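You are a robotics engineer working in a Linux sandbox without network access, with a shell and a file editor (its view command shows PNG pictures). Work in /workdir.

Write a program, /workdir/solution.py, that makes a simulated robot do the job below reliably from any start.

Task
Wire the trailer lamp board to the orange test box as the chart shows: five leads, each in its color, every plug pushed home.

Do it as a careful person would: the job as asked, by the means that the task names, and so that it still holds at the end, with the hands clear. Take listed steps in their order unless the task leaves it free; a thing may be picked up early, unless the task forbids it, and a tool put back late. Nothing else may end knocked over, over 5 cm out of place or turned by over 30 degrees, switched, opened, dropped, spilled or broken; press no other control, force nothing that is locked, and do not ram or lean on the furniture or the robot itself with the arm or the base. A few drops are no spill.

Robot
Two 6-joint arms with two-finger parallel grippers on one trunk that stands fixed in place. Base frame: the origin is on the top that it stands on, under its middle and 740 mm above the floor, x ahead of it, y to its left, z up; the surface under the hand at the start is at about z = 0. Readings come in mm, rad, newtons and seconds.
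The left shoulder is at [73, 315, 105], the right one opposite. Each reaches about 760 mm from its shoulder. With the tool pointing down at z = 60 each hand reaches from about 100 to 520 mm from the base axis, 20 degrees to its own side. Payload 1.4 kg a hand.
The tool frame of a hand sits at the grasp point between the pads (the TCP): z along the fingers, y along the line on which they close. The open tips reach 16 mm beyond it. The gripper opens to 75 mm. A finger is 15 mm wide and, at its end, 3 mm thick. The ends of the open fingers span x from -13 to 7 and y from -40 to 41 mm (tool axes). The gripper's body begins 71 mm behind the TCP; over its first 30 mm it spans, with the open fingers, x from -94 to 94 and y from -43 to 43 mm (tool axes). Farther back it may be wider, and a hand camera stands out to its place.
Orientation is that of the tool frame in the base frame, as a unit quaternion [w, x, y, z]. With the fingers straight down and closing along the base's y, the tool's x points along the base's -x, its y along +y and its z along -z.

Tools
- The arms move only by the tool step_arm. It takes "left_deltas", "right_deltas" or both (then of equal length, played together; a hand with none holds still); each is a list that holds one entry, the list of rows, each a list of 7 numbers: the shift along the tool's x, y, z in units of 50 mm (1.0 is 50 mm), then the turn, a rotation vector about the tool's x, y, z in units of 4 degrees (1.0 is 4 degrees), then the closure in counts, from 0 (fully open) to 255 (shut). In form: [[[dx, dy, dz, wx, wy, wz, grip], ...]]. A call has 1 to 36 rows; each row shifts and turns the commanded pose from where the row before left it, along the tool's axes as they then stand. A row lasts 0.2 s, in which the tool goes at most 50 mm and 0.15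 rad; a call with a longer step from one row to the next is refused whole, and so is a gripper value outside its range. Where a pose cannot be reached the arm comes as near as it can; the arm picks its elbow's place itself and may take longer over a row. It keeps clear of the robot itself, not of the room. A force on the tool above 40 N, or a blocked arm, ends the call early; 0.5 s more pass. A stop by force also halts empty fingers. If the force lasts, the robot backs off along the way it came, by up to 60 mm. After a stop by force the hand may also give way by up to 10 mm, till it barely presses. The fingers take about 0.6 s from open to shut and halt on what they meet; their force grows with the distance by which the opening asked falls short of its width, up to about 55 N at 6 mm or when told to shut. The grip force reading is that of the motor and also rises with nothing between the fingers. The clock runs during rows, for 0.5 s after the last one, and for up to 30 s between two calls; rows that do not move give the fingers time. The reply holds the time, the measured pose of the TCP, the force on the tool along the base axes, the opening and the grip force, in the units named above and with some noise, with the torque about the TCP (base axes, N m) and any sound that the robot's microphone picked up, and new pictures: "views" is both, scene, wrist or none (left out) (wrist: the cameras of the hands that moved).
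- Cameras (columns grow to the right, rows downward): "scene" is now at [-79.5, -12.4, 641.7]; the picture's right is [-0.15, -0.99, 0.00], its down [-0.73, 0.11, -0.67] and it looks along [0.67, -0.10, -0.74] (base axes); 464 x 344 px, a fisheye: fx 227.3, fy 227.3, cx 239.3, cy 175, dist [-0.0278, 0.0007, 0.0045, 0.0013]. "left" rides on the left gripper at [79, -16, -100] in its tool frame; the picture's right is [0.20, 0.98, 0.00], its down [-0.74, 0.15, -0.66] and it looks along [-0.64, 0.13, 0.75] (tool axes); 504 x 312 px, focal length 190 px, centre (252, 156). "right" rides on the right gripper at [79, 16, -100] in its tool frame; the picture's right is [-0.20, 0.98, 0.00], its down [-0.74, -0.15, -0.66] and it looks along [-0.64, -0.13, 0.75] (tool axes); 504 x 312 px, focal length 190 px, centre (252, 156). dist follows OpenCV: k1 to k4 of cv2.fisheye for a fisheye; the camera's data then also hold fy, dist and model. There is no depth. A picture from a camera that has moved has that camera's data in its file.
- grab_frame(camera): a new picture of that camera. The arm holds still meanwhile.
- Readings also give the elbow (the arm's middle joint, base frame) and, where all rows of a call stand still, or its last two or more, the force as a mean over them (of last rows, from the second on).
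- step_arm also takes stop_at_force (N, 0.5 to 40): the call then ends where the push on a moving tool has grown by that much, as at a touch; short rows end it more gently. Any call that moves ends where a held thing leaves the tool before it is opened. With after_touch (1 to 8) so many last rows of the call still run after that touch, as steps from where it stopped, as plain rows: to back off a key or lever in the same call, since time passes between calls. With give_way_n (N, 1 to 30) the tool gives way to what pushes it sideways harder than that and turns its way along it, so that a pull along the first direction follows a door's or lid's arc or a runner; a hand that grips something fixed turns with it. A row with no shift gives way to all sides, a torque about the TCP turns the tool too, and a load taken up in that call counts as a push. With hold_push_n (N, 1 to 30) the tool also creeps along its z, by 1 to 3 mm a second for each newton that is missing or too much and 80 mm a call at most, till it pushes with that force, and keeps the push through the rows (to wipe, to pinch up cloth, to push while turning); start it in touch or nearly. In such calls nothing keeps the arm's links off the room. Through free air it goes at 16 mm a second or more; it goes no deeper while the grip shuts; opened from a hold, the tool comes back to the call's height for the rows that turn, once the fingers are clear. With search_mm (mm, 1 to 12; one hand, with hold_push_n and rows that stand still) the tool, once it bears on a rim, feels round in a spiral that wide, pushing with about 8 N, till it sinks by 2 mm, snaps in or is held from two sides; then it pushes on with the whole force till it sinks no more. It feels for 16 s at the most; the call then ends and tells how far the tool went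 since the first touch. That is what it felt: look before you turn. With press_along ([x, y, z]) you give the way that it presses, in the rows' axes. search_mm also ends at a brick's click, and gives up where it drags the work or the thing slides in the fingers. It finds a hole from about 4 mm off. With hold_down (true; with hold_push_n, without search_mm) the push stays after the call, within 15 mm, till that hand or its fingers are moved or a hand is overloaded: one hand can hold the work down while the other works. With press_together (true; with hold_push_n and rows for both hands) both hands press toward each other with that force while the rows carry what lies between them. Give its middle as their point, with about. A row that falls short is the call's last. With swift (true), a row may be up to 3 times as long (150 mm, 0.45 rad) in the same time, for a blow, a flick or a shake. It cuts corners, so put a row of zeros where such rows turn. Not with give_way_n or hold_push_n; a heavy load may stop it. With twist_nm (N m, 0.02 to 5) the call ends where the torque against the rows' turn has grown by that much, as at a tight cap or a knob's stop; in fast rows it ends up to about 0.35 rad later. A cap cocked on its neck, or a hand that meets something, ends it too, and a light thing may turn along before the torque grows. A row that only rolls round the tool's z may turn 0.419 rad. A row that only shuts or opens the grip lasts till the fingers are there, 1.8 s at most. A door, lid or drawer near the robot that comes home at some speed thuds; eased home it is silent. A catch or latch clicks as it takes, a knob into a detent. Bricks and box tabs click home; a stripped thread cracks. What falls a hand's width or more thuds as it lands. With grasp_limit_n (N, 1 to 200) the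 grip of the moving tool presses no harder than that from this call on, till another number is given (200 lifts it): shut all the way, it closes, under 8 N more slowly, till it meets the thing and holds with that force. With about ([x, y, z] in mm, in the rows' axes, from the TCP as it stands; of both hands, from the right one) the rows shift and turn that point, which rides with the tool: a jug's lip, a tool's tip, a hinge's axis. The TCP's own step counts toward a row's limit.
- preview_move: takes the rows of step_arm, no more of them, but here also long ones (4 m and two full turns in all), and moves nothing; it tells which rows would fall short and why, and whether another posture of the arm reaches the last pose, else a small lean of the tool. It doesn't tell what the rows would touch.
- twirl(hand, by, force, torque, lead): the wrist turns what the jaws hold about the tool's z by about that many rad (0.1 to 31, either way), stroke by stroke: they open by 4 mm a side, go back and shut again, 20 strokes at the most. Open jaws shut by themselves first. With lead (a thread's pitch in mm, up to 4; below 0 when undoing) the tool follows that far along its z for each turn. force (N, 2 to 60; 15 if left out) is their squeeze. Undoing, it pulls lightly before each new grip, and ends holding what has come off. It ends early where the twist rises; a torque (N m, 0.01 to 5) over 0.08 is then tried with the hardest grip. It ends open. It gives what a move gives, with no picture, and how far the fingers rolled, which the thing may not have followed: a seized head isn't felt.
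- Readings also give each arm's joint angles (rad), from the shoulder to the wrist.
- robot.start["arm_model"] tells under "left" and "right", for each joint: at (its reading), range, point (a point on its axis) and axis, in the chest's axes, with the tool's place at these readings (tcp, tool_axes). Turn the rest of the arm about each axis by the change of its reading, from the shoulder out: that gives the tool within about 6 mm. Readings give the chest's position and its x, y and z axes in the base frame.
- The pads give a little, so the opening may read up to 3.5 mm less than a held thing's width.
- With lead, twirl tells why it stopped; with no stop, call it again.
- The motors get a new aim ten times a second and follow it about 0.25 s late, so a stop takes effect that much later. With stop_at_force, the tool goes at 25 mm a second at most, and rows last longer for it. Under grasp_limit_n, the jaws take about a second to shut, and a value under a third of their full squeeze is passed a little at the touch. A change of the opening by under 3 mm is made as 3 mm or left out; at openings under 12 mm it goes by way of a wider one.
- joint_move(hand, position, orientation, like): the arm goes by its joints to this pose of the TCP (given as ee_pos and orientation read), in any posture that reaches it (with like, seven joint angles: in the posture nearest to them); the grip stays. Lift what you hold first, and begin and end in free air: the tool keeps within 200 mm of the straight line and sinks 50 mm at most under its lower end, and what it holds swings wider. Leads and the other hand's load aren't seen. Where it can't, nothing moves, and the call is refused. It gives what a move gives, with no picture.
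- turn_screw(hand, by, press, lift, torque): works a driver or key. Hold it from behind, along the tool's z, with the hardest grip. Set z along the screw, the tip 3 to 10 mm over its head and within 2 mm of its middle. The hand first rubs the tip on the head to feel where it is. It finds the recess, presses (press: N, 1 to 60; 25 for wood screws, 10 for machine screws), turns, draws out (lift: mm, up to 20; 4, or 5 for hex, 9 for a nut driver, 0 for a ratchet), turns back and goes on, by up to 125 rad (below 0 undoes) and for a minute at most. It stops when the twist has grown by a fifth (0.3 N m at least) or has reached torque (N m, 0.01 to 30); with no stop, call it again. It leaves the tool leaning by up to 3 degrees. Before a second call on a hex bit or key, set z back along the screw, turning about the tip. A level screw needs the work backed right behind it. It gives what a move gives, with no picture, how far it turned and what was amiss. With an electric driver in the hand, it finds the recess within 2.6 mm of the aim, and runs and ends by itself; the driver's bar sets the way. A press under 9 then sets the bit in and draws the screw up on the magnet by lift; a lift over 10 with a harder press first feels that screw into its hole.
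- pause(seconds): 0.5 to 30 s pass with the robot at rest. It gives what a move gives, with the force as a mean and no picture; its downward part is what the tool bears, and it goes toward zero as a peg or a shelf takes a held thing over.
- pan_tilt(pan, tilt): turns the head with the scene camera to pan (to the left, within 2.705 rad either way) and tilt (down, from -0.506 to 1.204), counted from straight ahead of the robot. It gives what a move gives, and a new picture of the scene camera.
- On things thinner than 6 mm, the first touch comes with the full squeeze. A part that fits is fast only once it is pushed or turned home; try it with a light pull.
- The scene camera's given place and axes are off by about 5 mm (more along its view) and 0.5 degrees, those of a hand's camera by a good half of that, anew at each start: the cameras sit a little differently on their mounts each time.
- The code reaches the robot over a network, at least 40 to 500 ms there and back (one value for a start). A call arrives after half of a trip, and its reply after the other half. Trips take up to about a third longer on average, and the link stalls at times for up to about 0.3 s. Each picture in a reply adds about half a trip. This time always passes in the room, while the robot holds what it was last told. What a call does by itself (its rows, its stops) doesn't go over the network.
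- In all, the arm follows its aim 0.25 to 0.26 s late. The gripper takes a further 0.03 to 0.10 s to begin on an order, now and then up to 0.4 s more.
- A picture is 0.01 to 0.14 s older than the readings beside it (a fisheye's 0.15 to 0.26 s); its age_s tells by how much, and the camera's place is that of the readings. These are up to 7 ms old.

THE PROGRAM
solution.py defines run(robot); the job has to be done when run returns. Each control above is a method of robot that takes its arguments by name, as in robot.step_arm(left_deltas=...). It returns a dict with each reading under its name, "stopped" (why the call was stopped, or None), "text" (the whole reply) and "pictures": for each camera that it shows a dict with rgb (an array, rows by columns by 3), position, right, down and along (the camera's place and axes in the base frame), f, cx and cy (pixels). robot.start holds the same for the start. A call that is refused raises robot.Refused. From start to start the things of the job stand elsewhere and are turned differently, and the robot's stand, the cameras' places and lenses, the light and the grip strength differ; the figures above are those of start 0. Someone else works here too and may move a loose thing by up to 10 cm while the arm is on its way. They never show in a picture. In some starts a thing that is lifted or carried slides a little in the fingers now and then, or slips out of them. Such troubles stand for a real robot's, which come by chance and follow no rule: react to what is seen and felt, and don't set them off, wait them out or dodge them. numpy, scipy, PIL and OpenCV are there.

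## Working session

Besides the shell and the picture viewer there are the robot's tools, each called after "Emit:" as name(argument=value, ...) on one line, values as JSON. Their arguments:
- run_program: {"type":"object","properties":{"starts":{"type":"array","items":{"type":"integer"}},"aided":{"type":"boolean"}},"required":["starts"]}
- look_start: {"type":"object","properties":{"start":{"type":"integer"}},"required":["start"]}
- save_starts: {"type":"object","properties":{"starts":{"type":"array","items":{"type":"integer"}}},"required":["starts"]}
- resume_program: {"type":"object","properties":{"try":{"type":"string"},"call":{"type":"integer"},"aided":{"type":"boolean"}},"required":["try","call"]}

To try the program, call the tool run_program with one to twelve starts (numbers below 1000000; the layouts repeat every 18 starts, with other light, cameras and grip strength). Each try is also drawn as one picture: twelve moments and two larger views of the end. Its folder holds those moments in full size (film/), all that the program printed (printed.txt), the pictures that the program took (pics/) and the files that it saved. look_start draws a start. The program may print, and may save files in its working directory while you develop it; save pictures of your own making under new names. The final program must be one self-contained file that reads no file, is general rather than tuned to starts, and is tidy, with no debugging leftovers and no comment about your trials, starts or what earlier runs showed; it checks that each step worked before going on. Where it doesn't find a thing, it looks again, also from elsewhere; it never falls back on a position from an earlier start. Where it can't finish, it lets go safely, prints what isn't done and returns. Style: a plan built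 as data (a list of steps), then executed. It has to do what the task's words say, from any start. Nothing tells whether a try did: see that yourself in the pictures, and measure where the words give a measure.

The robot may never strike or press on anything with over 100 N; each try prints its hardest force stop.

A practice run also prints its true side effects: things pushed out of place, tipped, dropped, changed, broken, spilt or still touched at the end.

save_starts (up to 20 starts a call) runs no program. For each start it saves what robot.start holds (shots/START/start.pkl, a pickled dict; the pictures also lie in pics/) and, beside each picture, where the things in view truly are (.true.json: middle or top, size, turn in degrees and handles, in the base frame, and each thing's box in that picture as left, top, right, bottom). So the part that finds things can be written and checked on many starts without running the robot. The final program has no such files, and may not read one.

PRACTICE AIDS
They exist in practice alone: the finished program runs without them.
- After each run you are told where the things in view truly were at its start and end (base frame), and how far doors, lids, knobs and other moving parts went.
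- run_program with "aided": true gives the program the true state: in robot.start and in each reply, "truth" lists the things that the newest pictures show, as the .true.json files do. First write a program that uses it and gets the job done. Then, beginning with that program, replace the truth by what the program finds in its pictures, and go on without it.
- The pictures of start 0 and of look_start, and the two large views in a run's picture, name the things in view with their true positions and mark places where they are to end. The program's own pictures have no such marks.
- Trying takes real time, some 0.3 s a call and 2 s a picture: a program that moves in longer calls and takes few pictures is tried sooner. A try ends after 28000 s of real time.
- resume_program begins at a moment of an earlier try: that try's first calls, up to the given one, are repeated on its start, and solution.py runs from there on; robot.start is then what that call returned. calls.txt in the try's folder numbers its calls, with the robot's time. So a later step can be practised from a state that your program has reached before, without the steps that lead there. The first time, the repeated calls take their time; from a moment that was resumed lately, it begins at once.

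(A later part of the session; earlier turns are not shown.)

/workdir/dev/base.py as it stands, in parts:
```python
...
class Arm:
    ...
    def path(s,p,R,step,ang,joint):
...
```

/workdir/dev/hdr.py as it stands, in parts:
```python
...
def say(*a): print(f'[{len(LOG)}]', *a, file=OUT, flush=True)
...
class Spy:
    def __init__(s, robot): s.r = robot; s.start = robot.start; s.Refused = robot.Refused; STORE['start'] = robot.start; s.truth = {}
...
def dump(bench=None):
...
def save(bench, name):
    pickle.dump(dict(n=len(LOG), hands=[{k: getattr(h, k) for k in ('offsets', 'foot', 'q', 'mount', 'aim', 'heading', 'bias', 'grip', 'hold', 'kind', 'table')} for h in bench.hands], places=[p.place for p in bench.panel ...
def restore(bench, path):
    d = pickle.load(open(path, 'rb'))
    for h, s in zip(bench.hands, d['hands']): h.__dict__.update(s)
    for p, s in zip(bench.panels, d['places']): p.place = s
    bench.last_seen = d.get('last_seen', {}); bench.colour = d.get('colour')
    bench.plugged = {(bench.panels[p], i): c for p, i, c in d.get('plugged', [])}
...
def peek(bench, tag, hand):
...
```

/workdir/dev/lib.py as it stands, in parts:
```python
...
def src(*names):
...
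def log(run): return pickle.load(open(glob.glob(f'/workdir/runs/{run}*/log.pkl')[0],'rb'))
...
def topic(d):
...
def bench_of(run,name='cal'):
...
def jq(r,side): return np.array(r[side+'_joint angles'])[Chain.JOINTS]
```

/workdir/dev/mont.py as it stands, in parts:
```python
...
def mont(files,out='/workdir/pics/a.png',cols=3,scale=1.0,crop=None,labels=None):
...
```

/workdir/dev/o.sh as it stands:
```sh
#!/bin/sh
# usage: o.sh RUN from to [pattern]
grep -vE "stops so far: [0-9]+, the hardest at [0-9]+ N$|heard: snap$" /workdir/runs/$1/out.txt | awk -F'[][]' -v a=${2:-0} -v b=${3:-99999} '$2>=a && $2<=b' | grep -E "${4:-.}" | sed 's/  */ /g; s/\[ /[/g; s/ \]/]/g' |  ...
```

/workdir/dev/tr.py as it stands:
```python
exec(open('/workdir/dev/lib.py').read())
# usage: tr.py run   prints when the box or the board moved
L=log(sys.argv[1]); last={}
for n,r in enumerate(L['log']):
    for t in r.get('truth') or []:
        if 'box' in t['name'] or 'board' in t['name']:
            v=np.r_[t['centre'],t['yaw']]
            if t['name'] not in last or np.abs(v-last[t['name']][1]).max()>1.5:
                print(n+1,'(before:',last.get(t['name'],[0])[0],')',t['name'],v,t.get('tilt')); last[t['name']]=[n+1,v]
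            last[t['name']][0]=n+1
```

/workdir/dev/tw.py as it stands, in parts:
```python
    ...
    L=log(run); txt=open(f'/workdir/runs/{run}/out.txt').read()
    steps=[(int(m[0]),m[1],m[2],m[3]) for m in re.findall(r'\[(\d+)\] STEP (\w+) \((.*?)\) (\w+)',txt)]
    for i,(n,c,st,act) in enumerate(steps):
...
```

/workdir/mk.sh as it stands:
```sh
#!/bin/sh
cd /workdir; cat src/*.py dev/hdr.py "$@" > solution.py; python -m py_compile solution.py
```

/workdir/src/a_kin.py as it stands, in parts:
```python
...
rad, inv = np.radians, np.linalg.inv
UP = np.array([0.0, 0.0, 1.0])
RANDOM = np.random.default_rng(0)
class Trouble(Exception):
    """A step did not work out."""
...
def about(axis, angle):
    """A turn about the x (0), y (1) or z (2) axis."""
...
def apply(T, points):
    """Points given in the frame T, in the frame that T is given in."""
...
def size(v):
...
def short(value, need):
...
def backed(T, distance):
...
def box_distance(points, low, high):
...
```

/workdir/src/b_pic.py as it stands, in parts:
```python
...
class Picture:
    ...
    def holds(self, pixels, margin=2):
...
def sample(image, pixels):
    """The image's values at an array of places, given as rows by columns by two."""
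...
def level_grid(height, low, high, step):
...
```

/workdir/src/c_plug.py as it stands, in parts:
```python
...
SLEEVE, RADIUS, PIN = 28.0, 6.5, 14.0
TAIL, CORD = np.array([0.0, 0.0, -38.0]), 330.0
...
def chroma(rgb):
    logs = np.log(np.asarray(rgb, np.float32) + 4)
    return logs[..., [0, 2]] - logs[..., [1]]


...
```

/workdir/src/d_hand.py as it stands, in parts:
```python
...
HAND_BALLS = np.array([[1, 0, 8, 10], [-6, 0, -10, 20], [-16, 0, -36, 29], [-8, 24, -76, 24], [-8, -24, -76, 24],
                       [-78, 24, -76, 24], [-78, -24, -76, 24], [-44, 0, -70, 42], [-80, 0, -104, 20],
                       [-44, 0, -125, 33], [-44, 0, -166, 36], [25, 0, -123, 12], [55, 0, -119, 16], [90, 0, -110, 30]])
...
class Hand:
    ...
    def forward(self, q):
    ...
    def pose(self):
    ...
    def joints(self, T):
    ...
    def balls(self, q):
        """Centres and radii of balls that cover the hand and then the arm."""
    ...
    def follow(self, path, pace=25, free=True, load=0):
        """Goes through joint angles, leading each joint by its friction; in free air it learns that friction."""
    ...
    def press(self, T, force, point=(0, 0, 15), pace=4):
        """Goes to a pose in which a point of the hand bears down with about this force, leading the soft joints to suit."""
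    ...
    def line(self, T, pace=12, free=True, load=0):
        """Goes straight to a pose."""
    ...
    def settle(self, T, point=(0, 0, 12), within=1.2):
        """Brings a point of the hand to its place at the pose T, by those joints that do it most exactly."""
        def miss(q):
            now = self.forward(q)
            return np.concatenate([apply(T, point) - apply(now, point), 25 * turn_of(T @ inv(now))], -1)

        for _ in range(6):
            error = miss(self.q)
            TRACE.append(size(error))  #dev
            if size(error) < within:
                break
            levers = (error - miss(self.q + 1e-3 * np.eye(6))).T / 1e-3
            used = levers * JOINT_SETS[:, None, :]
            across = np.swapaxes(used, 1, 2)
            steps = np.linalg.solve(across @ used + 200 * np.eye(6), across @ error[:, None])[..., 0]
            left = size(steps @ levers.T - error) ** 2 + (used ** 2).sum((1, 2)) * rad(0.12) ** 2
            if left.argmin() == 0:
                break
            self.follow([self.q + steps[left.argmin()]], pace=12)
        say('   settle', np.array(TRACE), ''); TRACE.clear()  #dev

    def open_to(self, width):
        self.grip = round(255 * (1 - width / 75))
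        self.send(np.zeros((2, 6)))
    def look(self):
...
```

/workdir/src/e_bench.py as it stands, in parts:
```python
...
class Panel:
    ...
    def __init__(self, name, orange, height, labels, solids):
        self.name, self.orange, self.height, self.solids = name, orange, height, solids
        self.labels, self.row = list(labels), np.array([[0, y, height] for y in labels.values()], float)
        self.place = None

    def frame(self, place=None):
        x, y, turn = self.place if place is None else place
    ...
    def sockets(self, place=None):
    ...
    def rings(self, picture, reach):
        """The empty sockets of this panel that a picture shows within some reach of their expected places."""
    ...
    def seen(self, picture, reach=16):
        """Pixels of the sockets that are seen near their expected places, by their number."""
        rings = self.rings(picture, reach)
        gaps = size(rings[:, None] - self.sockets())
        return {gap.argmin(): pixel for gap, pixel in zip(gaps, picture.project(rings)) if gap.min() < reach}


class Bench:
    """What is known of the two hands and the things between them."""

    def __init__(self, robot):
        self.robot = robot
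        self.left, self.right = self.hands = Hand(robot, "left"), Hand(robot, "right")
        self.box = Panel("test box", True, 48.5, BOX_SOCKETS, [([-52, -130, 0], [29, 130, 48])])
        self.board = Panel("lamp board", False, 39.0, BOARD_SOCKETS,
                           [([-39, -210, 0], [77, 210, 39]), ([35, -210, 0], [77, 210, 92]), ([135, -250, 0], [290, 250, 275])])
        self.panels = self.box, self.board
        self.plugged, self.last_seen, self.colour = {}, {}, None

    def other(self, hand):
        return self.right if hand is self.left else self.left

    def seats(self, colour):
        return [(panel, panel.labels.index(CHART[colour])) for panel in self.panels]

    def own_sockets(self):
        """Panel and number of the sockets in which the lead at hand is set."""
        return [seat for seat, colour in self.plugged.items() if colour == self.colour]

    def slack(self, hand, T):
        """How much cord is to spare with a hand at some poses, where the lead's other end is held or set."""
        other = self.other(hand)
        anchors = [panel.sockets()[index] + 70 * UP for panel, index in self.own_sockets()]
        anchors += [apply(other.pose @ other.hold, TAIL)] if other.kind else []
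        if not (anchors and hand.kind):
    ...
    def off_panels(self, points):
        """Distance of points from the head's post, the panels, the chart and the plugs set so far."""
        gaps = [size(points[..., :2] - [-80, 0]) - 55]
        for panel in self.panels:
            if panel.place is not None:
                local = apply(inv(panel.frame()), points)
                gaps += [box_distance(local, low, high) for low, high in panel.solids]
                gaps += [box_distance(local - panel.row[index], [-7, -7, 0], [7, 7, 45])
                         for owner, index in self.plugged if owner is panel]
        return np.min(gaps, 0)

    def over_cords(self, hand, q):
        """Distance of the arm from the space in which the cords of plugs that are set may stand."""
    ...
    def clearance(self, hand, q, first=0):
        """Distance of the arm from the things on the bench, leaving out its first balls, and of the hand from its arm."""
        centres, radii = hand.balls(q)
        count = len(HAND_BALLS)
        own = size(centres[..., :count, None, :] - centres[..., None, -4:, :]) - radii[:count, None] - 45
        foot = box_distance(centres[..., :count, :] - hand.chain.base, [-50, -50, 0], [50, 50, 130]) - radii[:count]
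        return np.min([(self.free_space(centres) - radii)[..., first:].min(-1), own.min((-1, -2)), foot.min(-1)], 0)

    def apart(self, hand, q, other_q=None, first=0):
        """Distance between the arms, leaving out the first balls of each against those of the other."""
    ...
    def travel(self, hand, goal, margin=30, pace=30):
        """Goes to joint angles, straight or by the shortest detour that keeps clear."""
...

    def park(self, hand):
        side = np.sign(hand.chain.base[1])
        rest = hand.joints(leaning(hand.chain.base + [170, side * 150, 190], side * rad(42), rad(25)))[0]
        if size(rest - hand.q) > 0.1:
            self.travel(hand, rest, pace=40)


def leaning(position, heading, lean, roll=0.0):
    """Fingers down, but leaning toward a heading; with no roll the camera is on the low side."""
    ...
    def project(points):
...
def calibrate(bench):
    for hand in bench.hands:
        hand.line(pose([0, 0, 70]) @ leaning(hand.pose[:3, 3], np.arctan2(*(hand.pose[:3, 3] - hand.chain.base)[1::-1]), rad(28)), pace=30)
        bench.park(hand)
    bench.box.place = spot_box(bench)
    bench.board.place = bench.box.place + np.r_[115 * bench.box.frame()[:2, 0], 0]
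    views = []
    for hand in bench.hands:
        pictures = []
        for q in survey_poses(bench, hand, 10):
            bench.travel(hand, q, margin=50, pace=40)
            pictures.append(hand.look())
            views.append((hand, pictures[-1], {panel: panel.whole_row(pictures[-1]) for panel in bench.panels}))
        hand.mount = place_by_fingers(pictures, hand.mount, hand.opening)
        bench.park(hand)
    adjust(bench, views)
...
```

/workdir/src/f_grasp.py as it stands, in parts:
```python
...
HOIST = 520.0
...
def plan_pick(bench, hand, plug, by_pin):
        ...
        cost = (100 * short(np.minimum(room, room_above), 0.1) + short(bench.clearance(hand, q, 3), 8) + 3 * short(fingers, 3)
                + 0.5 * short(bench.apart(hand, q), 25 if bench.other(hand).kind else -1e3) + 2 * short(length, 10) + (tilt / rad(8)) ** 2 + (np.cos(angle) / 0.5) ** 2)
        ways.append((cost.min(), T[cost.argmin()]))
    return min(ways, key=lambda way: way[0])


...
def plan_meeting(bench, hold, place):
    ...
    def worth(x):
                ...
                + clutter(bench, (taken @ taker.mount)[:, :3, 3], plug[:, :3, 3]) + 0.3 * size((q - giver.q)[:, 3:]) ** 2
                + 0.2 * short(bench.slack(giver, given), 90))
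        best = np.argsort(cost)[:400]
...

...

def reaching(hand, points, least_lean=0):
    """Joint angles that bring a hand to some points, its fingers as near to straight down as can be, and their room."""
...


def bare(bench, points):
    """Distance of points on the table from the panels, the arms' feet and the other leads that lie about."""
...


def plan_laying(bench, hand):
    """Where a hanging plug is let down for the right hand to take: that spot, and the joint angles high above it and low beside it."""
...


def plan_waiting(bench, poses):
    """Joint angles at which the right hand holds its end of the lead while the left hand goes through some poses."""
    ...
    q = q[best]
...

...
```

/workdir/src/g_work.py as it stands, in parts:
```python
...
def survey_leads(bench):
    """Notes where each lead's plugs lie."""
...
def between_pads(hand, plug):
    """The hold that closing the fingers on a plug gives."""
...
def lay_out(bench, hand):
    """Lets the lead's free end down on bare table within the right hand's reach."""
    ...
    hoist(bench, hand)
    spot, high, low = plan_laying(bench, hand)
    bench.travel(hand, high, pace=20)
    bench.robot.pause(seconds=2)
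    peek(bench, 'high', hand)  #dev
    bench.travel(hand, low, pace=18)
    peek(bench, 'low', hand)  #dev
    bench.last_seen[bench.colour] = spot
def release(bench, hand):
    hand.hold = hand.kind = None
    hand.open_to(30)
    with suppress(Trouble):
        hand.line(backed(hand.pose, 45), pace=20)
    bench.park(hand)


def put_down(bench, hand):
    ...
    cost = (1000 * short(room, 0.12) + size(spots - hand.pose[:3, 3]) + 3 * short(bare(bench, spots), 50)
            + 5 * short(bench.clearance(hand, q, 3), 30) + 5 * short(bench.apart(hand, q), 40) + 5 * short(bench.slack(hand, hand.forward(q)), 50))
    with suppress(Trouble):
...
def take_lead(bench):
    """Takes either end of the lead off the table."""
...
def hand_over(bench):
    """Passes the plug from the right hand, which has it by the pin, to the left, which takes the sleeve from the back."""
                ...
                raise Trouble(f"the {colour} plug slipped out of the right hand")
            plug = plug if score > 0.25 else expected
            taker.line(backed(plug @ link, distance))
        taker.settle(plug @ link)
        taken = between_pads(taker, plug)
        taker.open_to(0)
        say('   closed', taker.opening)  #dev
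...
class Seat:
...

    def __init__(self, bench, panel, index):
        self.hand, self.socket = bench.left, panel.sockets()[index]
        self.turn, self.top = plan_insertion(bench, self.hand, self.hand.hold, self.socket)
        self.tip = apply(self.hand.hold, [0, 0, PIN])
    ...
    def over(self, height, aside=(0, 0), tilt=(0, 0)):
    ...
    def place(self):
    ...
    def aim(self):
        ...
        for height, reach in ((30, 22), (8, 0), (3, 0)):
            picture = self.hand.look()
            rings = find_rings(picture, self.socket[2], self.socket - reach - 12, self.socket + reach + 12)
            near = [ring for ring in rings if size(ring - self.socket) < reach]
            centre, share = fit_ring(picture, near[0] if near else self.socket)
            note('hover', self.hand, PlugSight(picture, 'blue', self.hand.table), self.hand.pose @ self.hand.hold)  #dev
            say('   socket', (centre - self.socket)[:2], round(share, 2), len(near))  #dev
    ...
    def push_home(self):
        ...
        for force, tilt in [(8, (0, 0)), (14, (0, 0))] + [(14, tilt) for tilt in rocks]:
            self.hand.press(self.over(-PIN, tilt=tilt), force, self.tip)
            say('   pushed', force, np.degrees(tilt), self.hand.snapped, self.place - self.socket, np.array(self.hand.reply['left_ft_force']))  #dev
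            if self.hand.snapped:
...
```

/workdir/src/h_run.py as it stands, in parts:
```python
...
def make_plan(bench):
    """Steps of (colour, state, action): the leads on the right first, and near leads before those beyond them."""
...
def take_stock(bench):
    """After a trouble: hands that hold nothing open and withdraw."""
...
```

View /workdir/pics/a.png

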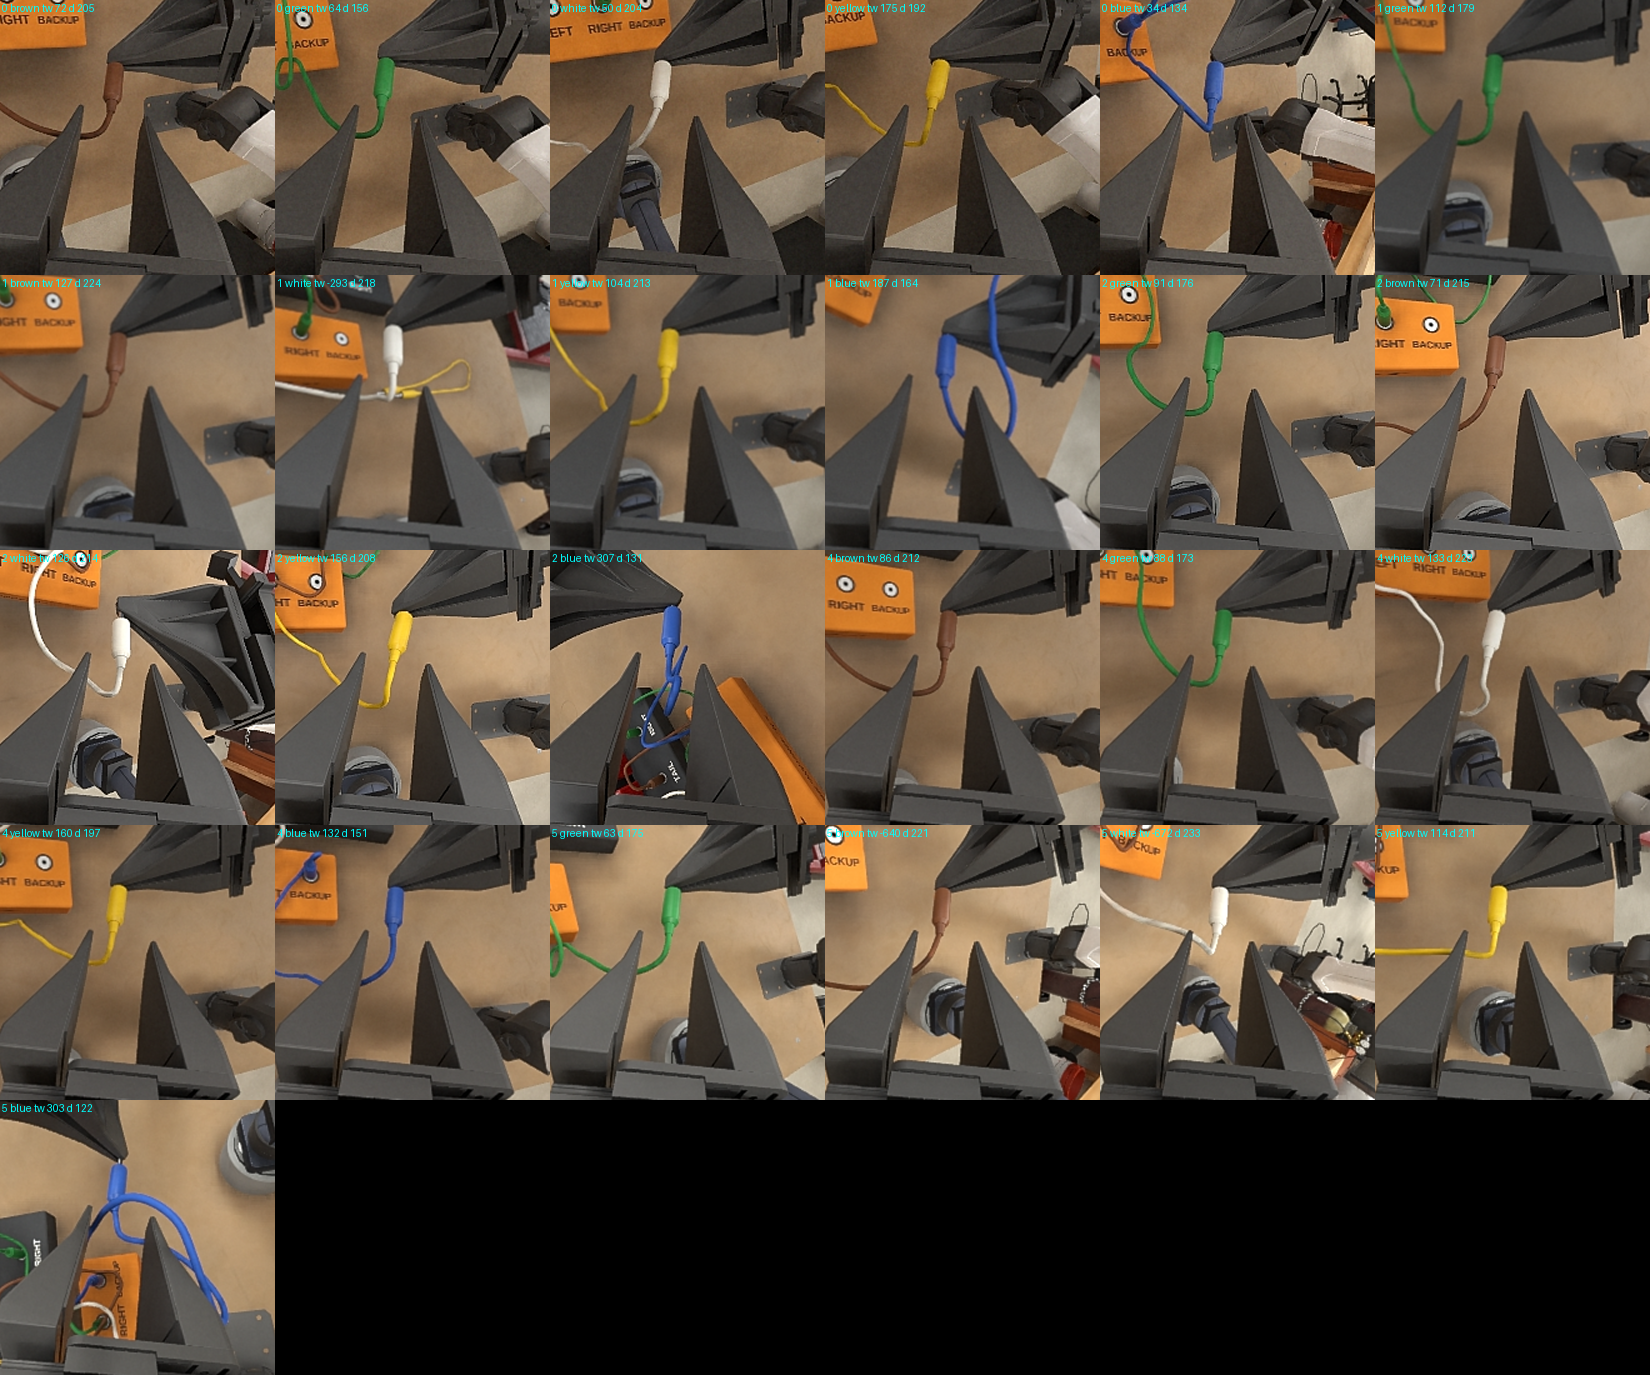

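```bash
cd /workdir && cat > dev/st.py <<'EOF'
import re,sys,glob,collections
import numpy as np
# usage: st.py runprefix : summary of steps, troubles and insertions
tot=collections.Counter(); taps=[]; pushes=[]
for d in sorted(glob.glob(f'/workdir/runs/{sys.argv[1]}_start*')):
    try: txt=open(d+'/out.txt').read()
    except OSError: continue
    parts=re.split(r'\n(?=\[\d+\] STEP)',txt); line=[]
    for p in parts[1:]:
        m=re.match(r'\[(\d+)\] STEP (\w+) \((.*?)\) (\w+)',p); t=re.search(r'\[(\d+)\] TROUBLE (.*)',p)
        tot[m[4]]+=1
        if t:
            why=re.sub(r'white|brown|yellow|green|blue','X',t[2])[:48]; tot[m[4]+': '+why]+=1; line.append(f'{t[1]} {m[2]} {m[4]}')
        if m[4]=='insert' and 'sunk' in p: taps.append(p.count(' sunk ')); pushes.append(p.count(' pushed '))
    e=re.search(r'END (.*)',txt); print(d.split('_')[-1],'END',e[1][:12] if e else 'TRACEBACK' if 'Traceback' in txt else '...','|',', '.join(line)[:int(sys.argv[2]) if len(sys.argv)>2 else 300])
for k in sorted(tot): print('  ',tot[k],k)
print('taps',dict(sorted(collections.Counter(taps).items()))); print('pushes',dict(sorted(collections.Counter(pushes).items())))
EOF
python dev/st.py 024 0; for s in 0 1 2 4 5; do W=200 dev/o.sh 024_start$s 0 9999 "peek top" | grep -oE "6[0-2]\], [0-9]+\)" | tr -d ']),' | awk '{printf "%s ",$2} END {print ""}'; done; grep -h " hold left" runs/024_start*/out.txt | awk '{print $5}' | sort -n | head -8 | tr '\n' ' '; grep -h "closed" runs/024_start*/out.txt | awk '{print $3}' | sort -n | uniq -c | tr -s ' \n' ' '
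```

```text
start0 END 10 2297.3 21 | 
start1 END 10 2225.6 19 | 
start2 END 10 2043.2 18 | 
start3 END TRACEBACK | 
start4 END 10 2163.0 19 | 
start5 END 9 3099.5 285 | 
   17 drop_left
   1 drop_right
   53 hand_over
   2 hand_over: the left arm was stopped: out of reach
   53 insert
   2 insert: the X plug doesn't go home in the lamp board
   1 insert: the left arm was stopped: stopped in row 10 (lef
   1 insert: the left arm was stopped: stopped in row 7 (left
   34 take_lead
   2 take_lead: the right arm was stopped: out of reach
   5 take_loose_end
   5 take_loose_end: no X plug is seen where it can be taken
   62 take_other_end
   17 take_other_end: no X plug is seen where it can be taken
   1 take_other_end: the X plug is no longer where it was seen
   2 take_other_end: the left arm was stopped: out of reach
   5 take_other_end: the right arm was stopped: out of reach
   1 take_other_end: the right hand missed the X plug
   5 unplug
   5 unplug: the left hand missed the X plug
taps {2: 27, 3: 19, 4: 3, 5: 2, 6: 1, 17: 1}
pushes {0: 1, 1: 25, 2: 24, 3: 1, 8: 1, 10: 1}
1 0 0 1 0 93 0 0 0 
1 0 1 0 0 90 0 0 
1 0 1 0 1 0 0 
0 0 0 1 0 
2 0 1 0 2 1 8 9 
0.17 0.23 0.34 0.35 0.38 0.41 0.44 0.46  1 0.0 30 2.0 19 2.1 1 2.2 1 2.4 1 3.0 1 5.8 1 11.4 4 11.5 17 11.6 12 11.7 28 11.8 1 11.9 1 12.0 1 12.1 1 12.2 
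```

```bash
cd /workdir && cat > dev/body.py <<'EOF'
import re
exec(open('/workdir/dev/lib.py').read()); exec(src())
for run in sorted(glob.glob('/workdir/runs/02[34]_start*')):
    run=run.split('/')[-1]; L=log(run)['log']; b=bench_of(run)
    for n,r in enumerate(L):
        m=re.search(r"(left|right) hand out of reach.*would meet the (robot's body|other arm)",r['text'])
        if m:
            for h in b.hands: h.q=jq(r,h.side)
            h=getattr(b,m[1]); c,rr=h.balls(h.q); k=len(HAND_BALLS)
            own=size(c[:k,None]-c[None,-4:])-rr[:k,None]-45; foot=box_distance(c[:k]-h.chain.base,[-50,-50,0],[50,50,130])-rr[:k]; post=size(c[:,:2]-[-80,0])-55-rr
            print(run[-1],n+1,m[1],m[2][:5],h.pose[:3,3].round(),'own',own.min().round(),own.min(1).argmin(),'foot',foot.min().round(),foot.argmin(),'post',post.min().round(),post.argmin(),c[post.argmin()].round(),'apart',b.apart(h,h.q).round(),np.degrees(h.q).round())
EOF
python dev/body.py
```

```text
0 77 right robot [ 199. -357.   18.] own 19.0 13 foot 21.0 13 post 140.0 19 [ -59. -236.  323.] apart 370.0 [-30. -35. 153.  46.  71. -54.]
0 96 right robot [ 199. -357.   19.] own 17.0 13 foot 20.0 13 post 140.0 19 [ -59. -236.  323.] apart 371.0 [-30. -35. 153.  46.  71. -54.]
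0 710 left robot [225. 306.  63.] own -16.0 13 foot -7.0 13 post 204.0 19 [-29. 297. 346.] apart 431.0 [ -2. -25. 137.  56.  90.   5.]
0 75 right robot [ 199. -357.   19.] own 16.0 13 foot 19.0 13 post 139.0 19 [ -60. -235.  321.] apart 369.0 [-30. -36. 153.  46.  71. -53.]
0 92 right robot [ 190. -328.   29.] own 0.0 13 foot 2.0 13 post 130.0 19 [ -50. -225.  324.] apart 359.0 [-36. -35. 152.  54.  59. -57.]
0 418 left robot [ 44. -34.  83.] own 100.0 13 foot 171.0 13 post 28.0 16 [ 44. -10. 331.] apart 47.0 [92. 22. 87. 69. 90.  4.]
0 665 right robot [ 152. -298.   74.] own 12.0 2 foot 22.0 7 post 196.0 19 [  -5. -283.  357.] apart 87.0 [-17. -19. 135.  83.  93.  69.]
0 820 left robot [ 58. -23.  72.] own 96.0 13 foot 162.0 13 post 39.0 4 [ 33. -32. 148.] apart 70.0 [90. 22. 90. 68. 90.  5.]
1 109 left robot [56. 36. 83.] own 67.0 13 foot 108.0 13 post 38.0 4 [ 33.  29. 160.] apart 120.0 [ 94.   8. 105.  63.  92.   1.]
1 737 left robot [67. 11. 72.] own 79.0 13 foot 132.0 13 post 46.0 4 [ 45.  -0. 148.] apart 95.0 [91. 16. 98. 64. 92.  1.]
2 397 right robot [ 149. -165.   88.] own 10.0 5 foot 23.0 5 post 114.0 14 [  52. -159.  235.] apart 30.0 [ 90. -46. 148.  67. 108. -92.]
2 616 right robot [ 207. -239.   67.] own 13.0 6 foot 21.0 6 post 183.0 19 [ -53. -279.  338.] apart 119.0 [-11. -30. 145.  69.  73. 100.]
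2 821 right robot [ 233. -202.   59.] own 5.0 13 foot 13.0 13 post 230.0 18 [  26. -309.  335.] apart 78.0 [ 21. -26. 141.  47.  74. -24.]
4 825 left other [210. -62. 199.] own 196.0 6 foot 282.0 6 post 69.0 16 [ 85.   8. 389.] apart -3.0 [ 81.  19.  74.  85. 114. -94.]
4 829 left other [210. -62. 199.] own 197.0 6 foot 283.0 6 post 69.0 16 [ 86.   8. 389.] apart -3.0 [ 81.  19.  74.  85. 113. -94.]
4 830 left other [210. -62. 198.] own 197.0 6 foot 283.0 6 post 69.0 16 [ 86.   8. 389.] apart -3.0 [ 81.  19.  74.  85. 113. -94.]
4 834 left other [210. -62. 198.] own 196.0 6 foot 282.0 6 post 69.0 16 [ 86.   8. 389.] apart -4.0 [ 81.  19.  75.  85. 113. -94.]
5 384 right robot [ 183. -159.   19.] own 7.0 13 foot 12.0 13 post 169.0 13 [  65. -208.   81.] apart 50.0 [ 60. -28. 150.  36. 107.  32.]
```

```bash
cd /workdir && python dev/tr.py 024_start0; W=200 dev/o.sh 024_start4 816 842; python - <<'EOF'
exec(open('/workdir/dev/lib.py').read()); exec(src())
L=log('024_start4')['log']; b=bench_of('024_start4')
for n in (822,824,825):
    r=L[n-1]
    for h in b.hands: h.q=jq(r,h.side)
    (c,rr),(d,_)=b.left.balls(b.left.q),b.right.balls(b.right.q); g=size(c[:,None]-d)-rr[:,None]-rr
    print(n,[(int(i),int(j),int(g[i,j])) for i,j in zip(*np.unravel_index(np.argsort(g.ravel())[:8],g.shape))])
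# tracking errors at the end of moves
E={}
for s in (0,1,2,4):
    L=log(f'024_start{s}')['log']; b=bench_of(f'024_start{s}')
    for r in L:
        if 'goal' in r and r['free']:
            h=getattr(b,r['side']); E.setdefault(r['pace'],[]).append(size((h.forward(r['q'])-h.forward(r['goal']))[:3,3]))
for p in sorted(E): print(p,len(E[p]),np.percentile(E[p],[50,90,99,100]))
EOF
```

```text
1 (before: 0 ) trailer lamp board [368.  38.  46. -89.] 0
1 (before: 0 ) five way test box [220.  40.  24. -90.] 0
[816] peek hoisted [120. 21. 520.] lean 80.0 [([115, 17, 495], 150), ([171, 102, 64], 16)]
[816] STEP blue (None, 'pin', 0) hand_over 1781
[816] meet -90 cost [0.5 0.8 0.8 0.7] [227. -65. 181.] roll 132.0 pin [0.9 -0.2 -0.4] giver [-0.1 0.7 -0.7] taker [0.6 -0.2 -0.7]
[821] seen 0.78 [4.9 -4.7 4.5] [0.3 19.2 -0.]
[823] seen 0.66 [2. 0.7 0.3] [1.6 20.3 -0.]
[825] robot: step_arm left hand out of reach, approached as far as the arm can: row 1 (row 1: the arm would meet the other arm; short by 5.0 mm and 0.017 rad)
[825] TROUBLE the left arm was stopped: out of reach
[829] robot: step_arm left hand out of reach, approached as far as the arm can: row 1 (row 1: the arm would meet the other arm; short by 19.0 mm and 0.122 rad)
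[829] STEP blue (None, 'pin', 0) hand_over 1845
[829] meet -90 cost [0.1 0.3 0.6 0.5] [218. -63. 180.] roll 121.0 pin [0.8 -0.2 -0.5] giver [-0.1 0.8 -0.6] taker [0.5 -0.2 -0.8]
[830] robot: step_arm left hand out of reach, approached as far as the arm can: row 1 (row 1: the arm would meet the other arm; short by 25.0 mm and 0.122 rad)
[830] TROUBLE the left arm was stopped: out of reach
[834] robot: step_arm left hand out of reach, approached as far as the arm can: row 1 (row 1: the arm would meet the other arm; short by 30.0 mm and 0.122 rad)
[834] STEP blue (None, 'pin', 0) drop_right 1856
[838] STEP blue (None, None, 0) take_lead 1856
[841] found blue views 1 costs [2.2 10.3 11.3]
[841] pick blue right pin [264.1 -196.6 6.5] [0.9 0.3] angle -90.0 tilt 0.0
822 [(3, 13, -1), (0, 1, 7), (0, 0, 8), (1, 1, 13), (1, 0, 17), (14, 13, 18), (7, 13, 19), (0, 2, 20)]
824 [(3, 13, 0), (0, 1, 6), (0, 0, 6), (1, 1, 11), (14, 13, 15), (1, 0, 15), (7, 13, 19), (0, 2, 19)]
825 [(3, 13, 0), (0, 1, 6), (0, 0, 6), (1, 1, 11), (14, 13, 15), (1, 0, 15), (7, 13, 19), (0, 2, 19)]
12 940 [ 1.49  3.8  24.67 27.23]
18 48 [4.44 6.99 7.76 8.11]
20 127 [ 3.29  9.45 13.03 15.46]
22 180 [ 3.36  8.41 12.82 15.31]
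30 258 [2.6  4.63 7.65 8.9 ]
40 214 [2.67 5.6  7.78 8.15]
```

```bash
cd /workdir && cp -r src old/src_024 && python - <<'EOF'
import re
p='src/c_plug.py'; s=open(p).read()
s=s.replace("np.log(np.asarray(rgb, np.float32) + 4)","np.log(np.maximum(rgb, 0, dtype=np.float32) + 4)")
open(p,'w').write(s)
p='src/e_bench.py'; s=open(p).read()
s=s.replace("""        self.place = None

    def frame""","""        self.place = self.pattern = None

    def frame""")
s=s.replace('''        return {gap.argmin(): pixel for gap, pixel in zip(gaps, picture.project(rings)) if gap.min() < reach}
''','''        return {gap.argmin(): pixel for gap, pixel in zip(gaps, picture.project(rings)) if gap.min() < reach}

    def marks(self, picture, margin=0, turn=0.0):
        """The light and dark marks on the panel's top and a margin round it, as from above, and where the picture shows them."""
        low, high = np.array(self.solids[0])
        grid = level_grid(self.height, low - margin, np.minimum(high, [30, 999, 999]) + margin, 1.5)
        pixels = picture.project(grid, inv(self.frame(self.place + [0, 0, turn])) @ picture.camera)
        grey = sample(picture.rgb.mean(2), pixels)
        return np.clip((grey - cv2.GaussianBlur(grey, (0, 0), 3)) / 25, -1, 1), picture.holds(pixels)

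    def learn(self, pictures):
        """Keeps the pattern of the labels and rings."""
        marks, shown = zip(*[self.marks(picture) for picture in pictures])
        self.pattern = np.ma.median(np.ma.array(marks, mask=~np.array(shown)), 0).filled(0).astype(np.float32)

    def moved(self, picture, reach=120):
        """Whether the panel's pattern shows clearly elsewhere; if so, that becomes its place."""
        turns = rad(np.arange(-21, 22, 1.5))
        scores = np.array([cv2.matchTemplate(np.multiply(*self.marks(picture, reach, turn)), self.pattern, cv2.TM_CCORR)
                           for turn in turns]) / np.sum(self.pattern ** 2)
        shifts = level_grid(0, (-reach, -reach), (reach + 1, reach + 1), 1.5)
        staying = scores[np.abs(turns) < rad(4)][:, size(shifts) < 12].max()
        turn, row, column = np.unravel_index(scores.argmax(), scores.shape)
        self.stats = staying, scores[:, size(shifts) > 20].max()  #dev
        if scores.max() < max(0.3, 1.5 * staying):
            return False
        self.place = self.place + [0, 0, turns[turn]]
        self.place[:2] = apply(self.frame(), shifts[row, column])[:2]
        return True
''')
open(p,'w').write(s)
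EOF
cat > dev/t6.py <<'EOF'
import time,re
exec(open('/workdir/dev/lib.py').read()); exec(src())
ims=[]
for run in sys.argv[1:]:
    L=log(run); b=bench_of(run); pics=[topic(p) for s,p,r in L['views']]
    for p in b.panels: p.learn(pics); ims.append(cv2.resize(np.dstack([((p.pattern+1)*127).astype(np.uint8)]*3)[::-1,::-1],(560,110)))
    txt=open(f'/workdir/runs/{run}/out.txt').read(); steps=[(int(m[0]),m[1],m[2]) for m in re.findall(r'\[(\d+)\] STEP (\w+) \((.*?)\) insert',txt)]
    N=[n for n in L['notes'] if n['tag']=='hover']; out={}; t=time.time()
    for i,n in enumerate(N[:30]):
        _,c,st=[s for s in steps if s[0]<=n['n']][-1]; p=b.panels[int(st[-1])]; keep=p.place.copy()
        m=p.moved(topic(n['pic'])); p.place=keep; out.setdefault((p.name,i%3),[]).append('%.2f/%.2f%s'%(*p.stats,'!' if m else ''))
    print(run,(time.time()-t)/30)
    for k in sorted(out): print('  ',k,*out[k])
mont(ims,cols=2)
EOF
python dev/t6.py 024_start0 024_start1 024_start5
```

```text
024_start0 0.34070620536804197
   ('lamp board', 0) 0.44/0.21 0.16/0.18 0.48/0.24 0.18/0.14
   ('lamp board', 1) 0.51/0.24 0.16/0.10 0.50/0.21 0.32/0.18
   ('lamp board', 2) 0.50/0.23 0.16/0.10 0.51/0.24 0.32/0.18
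   ('test box', 0) 0.72/0.46 0.38/0.27 0.58/0.34 0.50/0.24 0.55/0.19 0.48/0.21
   ('test box', 1) 0.75/0.45 0.42/0.31 0.42/0.26 0.55/0.31 0.48/0.23 0.50/0.22
   ('test box', 2) 0.65/0.43 0.41/0.30 0.45/0.23 0.51/0.25 0.38/0.19 0.52/0.21
024_start1 0.32960227330525715
   ('lamp board', 0) 0.24/0.14 0.28/0.14 0.43/0.24 0.24/0.16 0.44/0.23
   ('lamp board', 1) 0.36/0.18 0.37/0.20 0.50/0.26 0.40/0.22 0.48/0.26
   ('lamp board', 2) 0.33/0.14 0.34/0.15 0.27/0.16 0.35/0.21 0.44/0.24
   ('test box', 0) 0.37/0.32 0.66/0.39 0.57/0.36 0.45/0.27 0.48/0.28
   ('test box', 1) 0.52/0.40 0.70/0.37 0.50/0.32 0.54/0.32 0.37/0.25
   ('test box', 2) 0.50/0.42 0.71/0.39 0.41/0.26 0.57/0.32 0.35/0.23
024_start5 0.3428823868433634
   ('lamp board', 0) 0.39/0.21 0.37/0.18 0.64/0.33 0.18/0.14 0.48/0.27
   ('lamp board', 1) 0.41/0.23 0.54/0.27 0.57/0.27 0.29/0.20 0.43/0.25
   ('lamp board', 2) 0.42/0.20 0.50/0.26 0.52/0.28 0.30/0.19 0.36/0.24
   ('test box', 0) 0.39/0.27 0.66/0.40 0.55/0.30 0.32/0.19 0.54/0.25
   ('test box', 1) 0.50/0.37 0.71/0.40 0.57/0.37 0.47/0.23 0.40/0.21
   ('test box', 2) 0.43/0.34 0.68/0.37 0.45/0.27 0.50/0.24 0.43/0.18
```

View /workdir/pics/a.png

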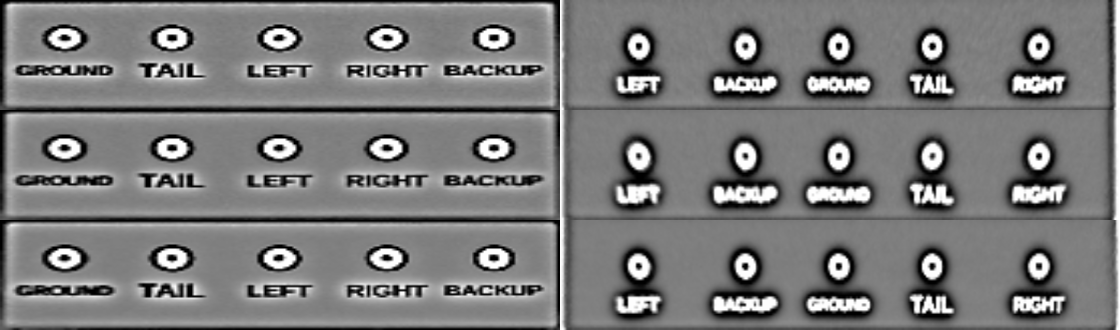

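```bash
cd /workdir && python - <<'EOF'
p='src/e_bench.py'; s=open(p).read()
s=s.replace("np.minimum(high, [30, 999, 999]) + margin","np.minimum(high, [-11, 999, 999]) + margin")
open(p,'w').write(s)
EOF
python dev/t6.py 024_start0 024_start1 024_start5
```

```text
024_start0 0.4528651316960653
   ('lamp board', 0) 0.30/0.17 0.14/0.29 0.47/0.21 0.16/0.16
   ('lamp board', 1) 0.47/0.23 0.15/0.11 0.47/0.20 0.34/0.19
   ('lamp board', 2) 0.46/0.23 0.15/0.13 0.55/0.24 0.31/0.20
   ('test box', 0) 0.56/0.21 0.37/0.20 0.59/0.24 0.40/0.16 0.67/0.18 0.59/0.20
   ('test box', 1) 0.62/0.21 0.32/0.16 0.54/0.25 0.50/0.22 0.52/0.21 0.52/0.19
   ('test box', 2) 0.47/0.26 0.36/0.19 0.58/0.21 0.49/0.19 0.39/0.19 0.56/0.17
024_start1 0.44792856375376383
   ('lamp board', 0) 0.14/0.15 0.25/0.18 0.34/0.23 0.17/0.17 0.54/0.33
   ('lamp board', 1) 0.32/0.17 0.33/0.17 0.54/0.35 0.42/0.25 0.60/0.36
   ('lamp board', 2) 0.28/0.13 0.38/0.18 0.23/0.23 0.36/0.24 0.55/0.35
   ('test box', 0) 0.26/0.26 0.38/0.26 0.60/0.32 0.36/0.26 0.56/0.23
   ('test box', 1) 0.34/0.19 0.64/0.34 0.61/0.30 0.49/0.27 0.43/0.22
   ('test box', 2) 0.31/0.19 0.56/0.33 0.53/0.28 0.57/0.27 0.41/0.22
024_start5 0.36304165522257487
   ('lamp board', 0) 0.30/0.16 0.34/0.16 0.65/0.33 0.10/0.19 0.63/0.30
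   ('lamp board', 1) 0.36/0.20 0.51/0.26 0.61/0.27 0.27/0.21 0.58/0.29
   ('lamp board', 2) 0.34/0.17 0.50/0.26 0.55/0.27 0.28/0.26 0.47/0.39
   ('test box', 0) 0.35/0.21 0.55/0.27 0.53/0.23 0.36/0.24 0.65/0.27
   ('test box', 1) 0.46/0.21 0.62/0.27 0.57/0.26 0.45/0.22 0.47/0.28
   ('test box', 2) 0.34/0.22 0.59/0.29 0.46/0.22 0.51/0.26 0.54/0.25
```

```bash
cd /workdir && python - <<'EOF'
def edit(p,*pairs):
    s=open(p).read()
    for a,b in pairs:
        assert s.count(a)==1,(p,a,s.count(a))
        s=s.replace(a,b)
    open(p,'w').write(s)
edit('src/e_bench.py',
("np.minimum(high, [-11, 999, 999]) + margin","np.minimum(high, [30, 999, 999]) + margin"),
('''        """Keeps the pattern of the labels and rings."""''','''        """Keeps the pattern of the labels and, as they are all alike, more faintly of the rings."""'''),
(""".filled(0).astype(np.float32)
""",""".filled(0).astype(np.float32)
        self.pattern[-27:] *= 0.5
"""),
("max(0.3, 1.5 * staying)","max(0.33, 1.4 * staying)"),
("[-80, 0]) - 55]","[-80, 0]) - 100]"),
("- radii[:count, None] - 45","- radii[:count, None] - 66"),
("[-50, -50, 0], [50, 50, 130]) - radii[:count]","[-50, -50, 0], [50, 50, 130]) - radii[:count] - 22"),
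('''    def park(self, hand):''','''    def ease_off(self, hand):
        """A small move toward the most room."""
        q = hand.q + RANDOM.normal(0, 0.04, (300, 6))
        hand.follow([q[np.minimum(self.clearance(hand, q), self.apart(hand, q)).argmax()]])

    def inspect(self, picture):
        """Follows a panel that has been moved and forgets plugs that have come out; tells whether all is as it was."""
        changes = [panel.name for panel in self.panels if panel.moved(picture)]
        for panel in self.panels:
            changes += [self.plugged.pop((panel, index)) for index in panel.seen(picture, 8) if (panel, index) in self.plugged]
        if changes: say('CHANGES', changes, [p.place * [1, 1, 57.3] for p in self.panels])  #dev
        return not changes

    def park(self, hand):'''),
("""    for hand in bench.hands:
        hand.table =""","""    for panel in bench.panels:
        panel.learn([picture for _, picture, _ in views])
    for hand in bench.hands:
        hand.table ="""),
)
edit('src/d_hand.py',
("""        say('   settle', np.array(TRACE), ''); TRACE.clear()  #dev
""","""        say('   settle', np.array(TRACE), ''); TRACE.clear()  #dev
        if size(miss(self.q)) > 9:
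            raise Trouble(f"something holds the {self.side} hand back")
"""))
s=open('src/f_grasp.py').read()
a=s.index('def reaching('); b=s.index('def bare(')
s=s[:a]+'''def reaching(hand, points):
    """Joint angles that bring a hand to some points, and their room: the fingers as near to straight down as can be,
    and rolled so that the cord of a plug held from the back falls clear of them."""
    points = np.atleast_2d(points)
    outward = np.arctan2(*(points - hand.chain.base).T[1::-1])
    q, room = hand.joints(leaning(points[:, None], outward[:, None], rad(np.arange(0, 100, 5)), rad(-70) * (hand.kind == "back")))
    chosen = np.arange(len(points)), np.minimum(room, 0.15).argmax(1)
    return q[chosen], room[chosen]


'''+s[b:]
a=s.index('def plan_laying('); b=s.index('def plan_waiting(')
s=s[:a]+'''LAY = dict(back=60, span=230, low=200)


def plan_laying(bench, hand):
    """Where a hanging plug is let down for the right hand to take, and joint angles that slope down past that spot."""
    x, y, heading = RANDOM.uniform([20, -450, -np.pi], [480, 150, np.pi], (5000, 3)).T
    spot, way = np.c_[x, y, 0 * x], about(2, heading)[:, :3, 0]
    start, end = spot - LAY["back"] * way + (HOIST - 40) * UP, spot + LAY["span"] * way + LAY["low"] * UP
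    (high, high_room), (low, low_room) = reaching(hand, start), reaching(hand, end)
    strip = bare(bench, spot[:, None] + np.array([-60, 0, 60])[:, None] * way[:, None])
    cost = (100 * short(np.minimum(high_room, low_room), 0.12) + 0.1 * short(strip, 110).max(1)
            + ((size(spot - bench.right.chain.base) - 330) / 50) ** 2 + (size(end - bench.box.frame()[:3, 3]) / 200) ** 2
            + 0.2 * (short(bench.clearance(hand, low), 40) + short(bench.clearance(hand, high), 70) + short(bench.over_cords(hand, low), 30))
            + 2 * RANDOM.random(len(x)))
    if hand is bench.left:
        cost += 0.1 * short(bench.apart(hand, low, reaching(bench.right, spot + 50 * UP)[0]), 110)
    best = cost.argmin()
    say('   laying', cost.min().round(1), spot[best, :2].round(), np.degrees(heading[best]).round())  #dev
    STORE['lay'] = spot[best], way[best]  #dev
    return spot[best], reaching(hand, np.linspace(start[best], end[best], 8))[0]


'''+s[b:]
open('src/f_grasp.py','w').write(s)
edit('src/f_grasp.py',
("""                + 0.2 * short(bench.slack(giver, given), 90))""","""                + np.interp(bench.slack(giver, given), [-200, 80, 130, CORD], [60, 0, 0, 10]))"""),
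("""+ 0.5 * short(bench.apart(hand, q), 25 if bench.other(hand).kind else -1e3) + 2 * short(length, 10) + (tilt / rad(8)) ** 2 + (np.cos(angle) / 0.5) ** 2)
""","""+ 2 * short(length, 10) + (tilt / rad(8)) ** 2 + (np.cos(angle) / 0.5) ** 2)
        if bench.other(hand).kind:
            cost += 0.5 * short(bench.apart(hand, q), 25) + 6 * (angle > 0)
"""))
edit('src/g_work.py',
("""    spot, high, low = plan_laying(bench, hand)
    bench.travel(hand, high, pace=20)
    bench.robot.pause(seconds=2)
    peek(bench, 'high', hand)  #dev
    bench.travel(hand, low, pace=18)
""","""    spot, path = plan_laying(bench, hand)
    bench.travel(hand, reaching(hand, hand.forward(path[0])[:3, 3] + 40 * UP)[0][0], pace=20)
    bench.robot.pause(seconds=2)
    peek(bench, 'high', hand)  #dev
    hand.follow(path, pace=16)
"""),
("""    hand.hold = hand.kind = None
    hand.open_to(30)
    with suppress(Trouble):
        hand.line(backed(hand.pose, 45), pace=20)
    bench.park(hand)
""","""    \"\"\"Opens a hand and withdraws it along its fingers, so that no cord stays round them.\"\"\"
    hand.hold = hand.kind = None
    hand.open_to(26)
    for _ in range(2):
        try:
            hand.line(backed(hand.pose, 45), pace=20)
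        except Trouble:
            bench.ease_off(hand)
    bench.park(hand)
"""),
("""5 * short(bench.slack(hand, hand.forward(q)), 50))""","""3 * short(bench.slack(hand, hand.forward(q)), 170))"""),
("""            plug = plug if score > 0.25 else expected
""","""            plug = plug if score > 0.25 else expected
            if plug[:3, 2] @ expected[:3, 2] < np.cos(rad(12)):
                giver.hold = between_pads(giver, plug)
                raise Trouble(f"the {colour} plug has turned in the right hand")
"""),
("""    def __init__(self, bench, panel, index):
        self.hand, self.socket = bench.left, panel.sockets()[index]
""","""    def __init__(self, bench, panel, index):
        self.bench, self.hand, self.socket = bench, bench.left, panel.sockets()[index]
"""),
("""            picture = self.hand.look()
            rings = find_rings""","""            picture = self.hand.look()
            if not self.bench.inspect(picture):
                self.hand.line(self.over(self.top - PIN))
                raise Trouble("things on the bench have changed")
            rings = find_rings"""),
("""            self.hand.press(self.over(-PIN, tilt=tilt), force, self.tip)
""","""            with suppress(Trouble):
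                self.hand.press(self.over(-PIN, tilt=tilt), force, self.tip)
"""),
)
edit('dev/hdr.py',
("places=[p.place for p in bench.panels],","places=[p.place for p in bench.panels], patterns=[p.pattern for p in bench.panels],"),
("    bench.last_seen = d.get(","    for p, s in zip(bench.panels, d['patterns']): p.pattern = s\n    bench.last_seen = d.get("))
EOF
cat > dev/g9.py <<'EOF'
def run(robot):
    try:
        bench=Bench(Spy(robot))
        calibrate(bench); survey_leads(bench); save(bench,'cal')
        order=list(dict.fromkeys(s[0] for s in make_plan(bench)))
        for colour in (order[0],order[2]):
            bench.colour=colour
            for _ in range(4):
                try:
                    if not bench.left.kind and not bench.right.kind: take_lead(bench)
                    if bench.right.kind=='pin': hand_over(bench)
                except Trouble as t: say('TROUBLE',t); take_stock(bench)
                if bench.left.kind: break
            h=bench.left
            for par in [(60,230,200),(150,230,200),(0,180,240),(100,280,150)]*2:
                LAY.update(zip(('back','span','low'),par))
                try: lay_out(bench,h)
                except Trouble as t: say('TROUBLE',t); continue
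                bench.robot.pause(seconds=3)
                tr=[t for t in bench.robot.grab_frame(camera='scene')['truth'] if t['name']==colour+' bullet plug' and t['centre'][2]<60]
                spot,way=STORE['lay']; side=np.cross(UP,way)
                say('LAID',h.kind,par,[(round((t['centre']-spot)@way),round((t['centre']-spot)@side),t['centre'][2],t['tilt'],round((t['yaw']+90-np.degrees(np.arctan2(-way[1],-way[0]))+180)%360-180)) for t in tr])
            bench.travel(h,reaching(h,np.array([150,600,60.]))[0][0]); release(bench,h)
        say('END')
    except Exception: say(traceback.format_exc())
    finally: dump()
EOF
./mk.sh dev/g9.py
```

```text
(no output)
```

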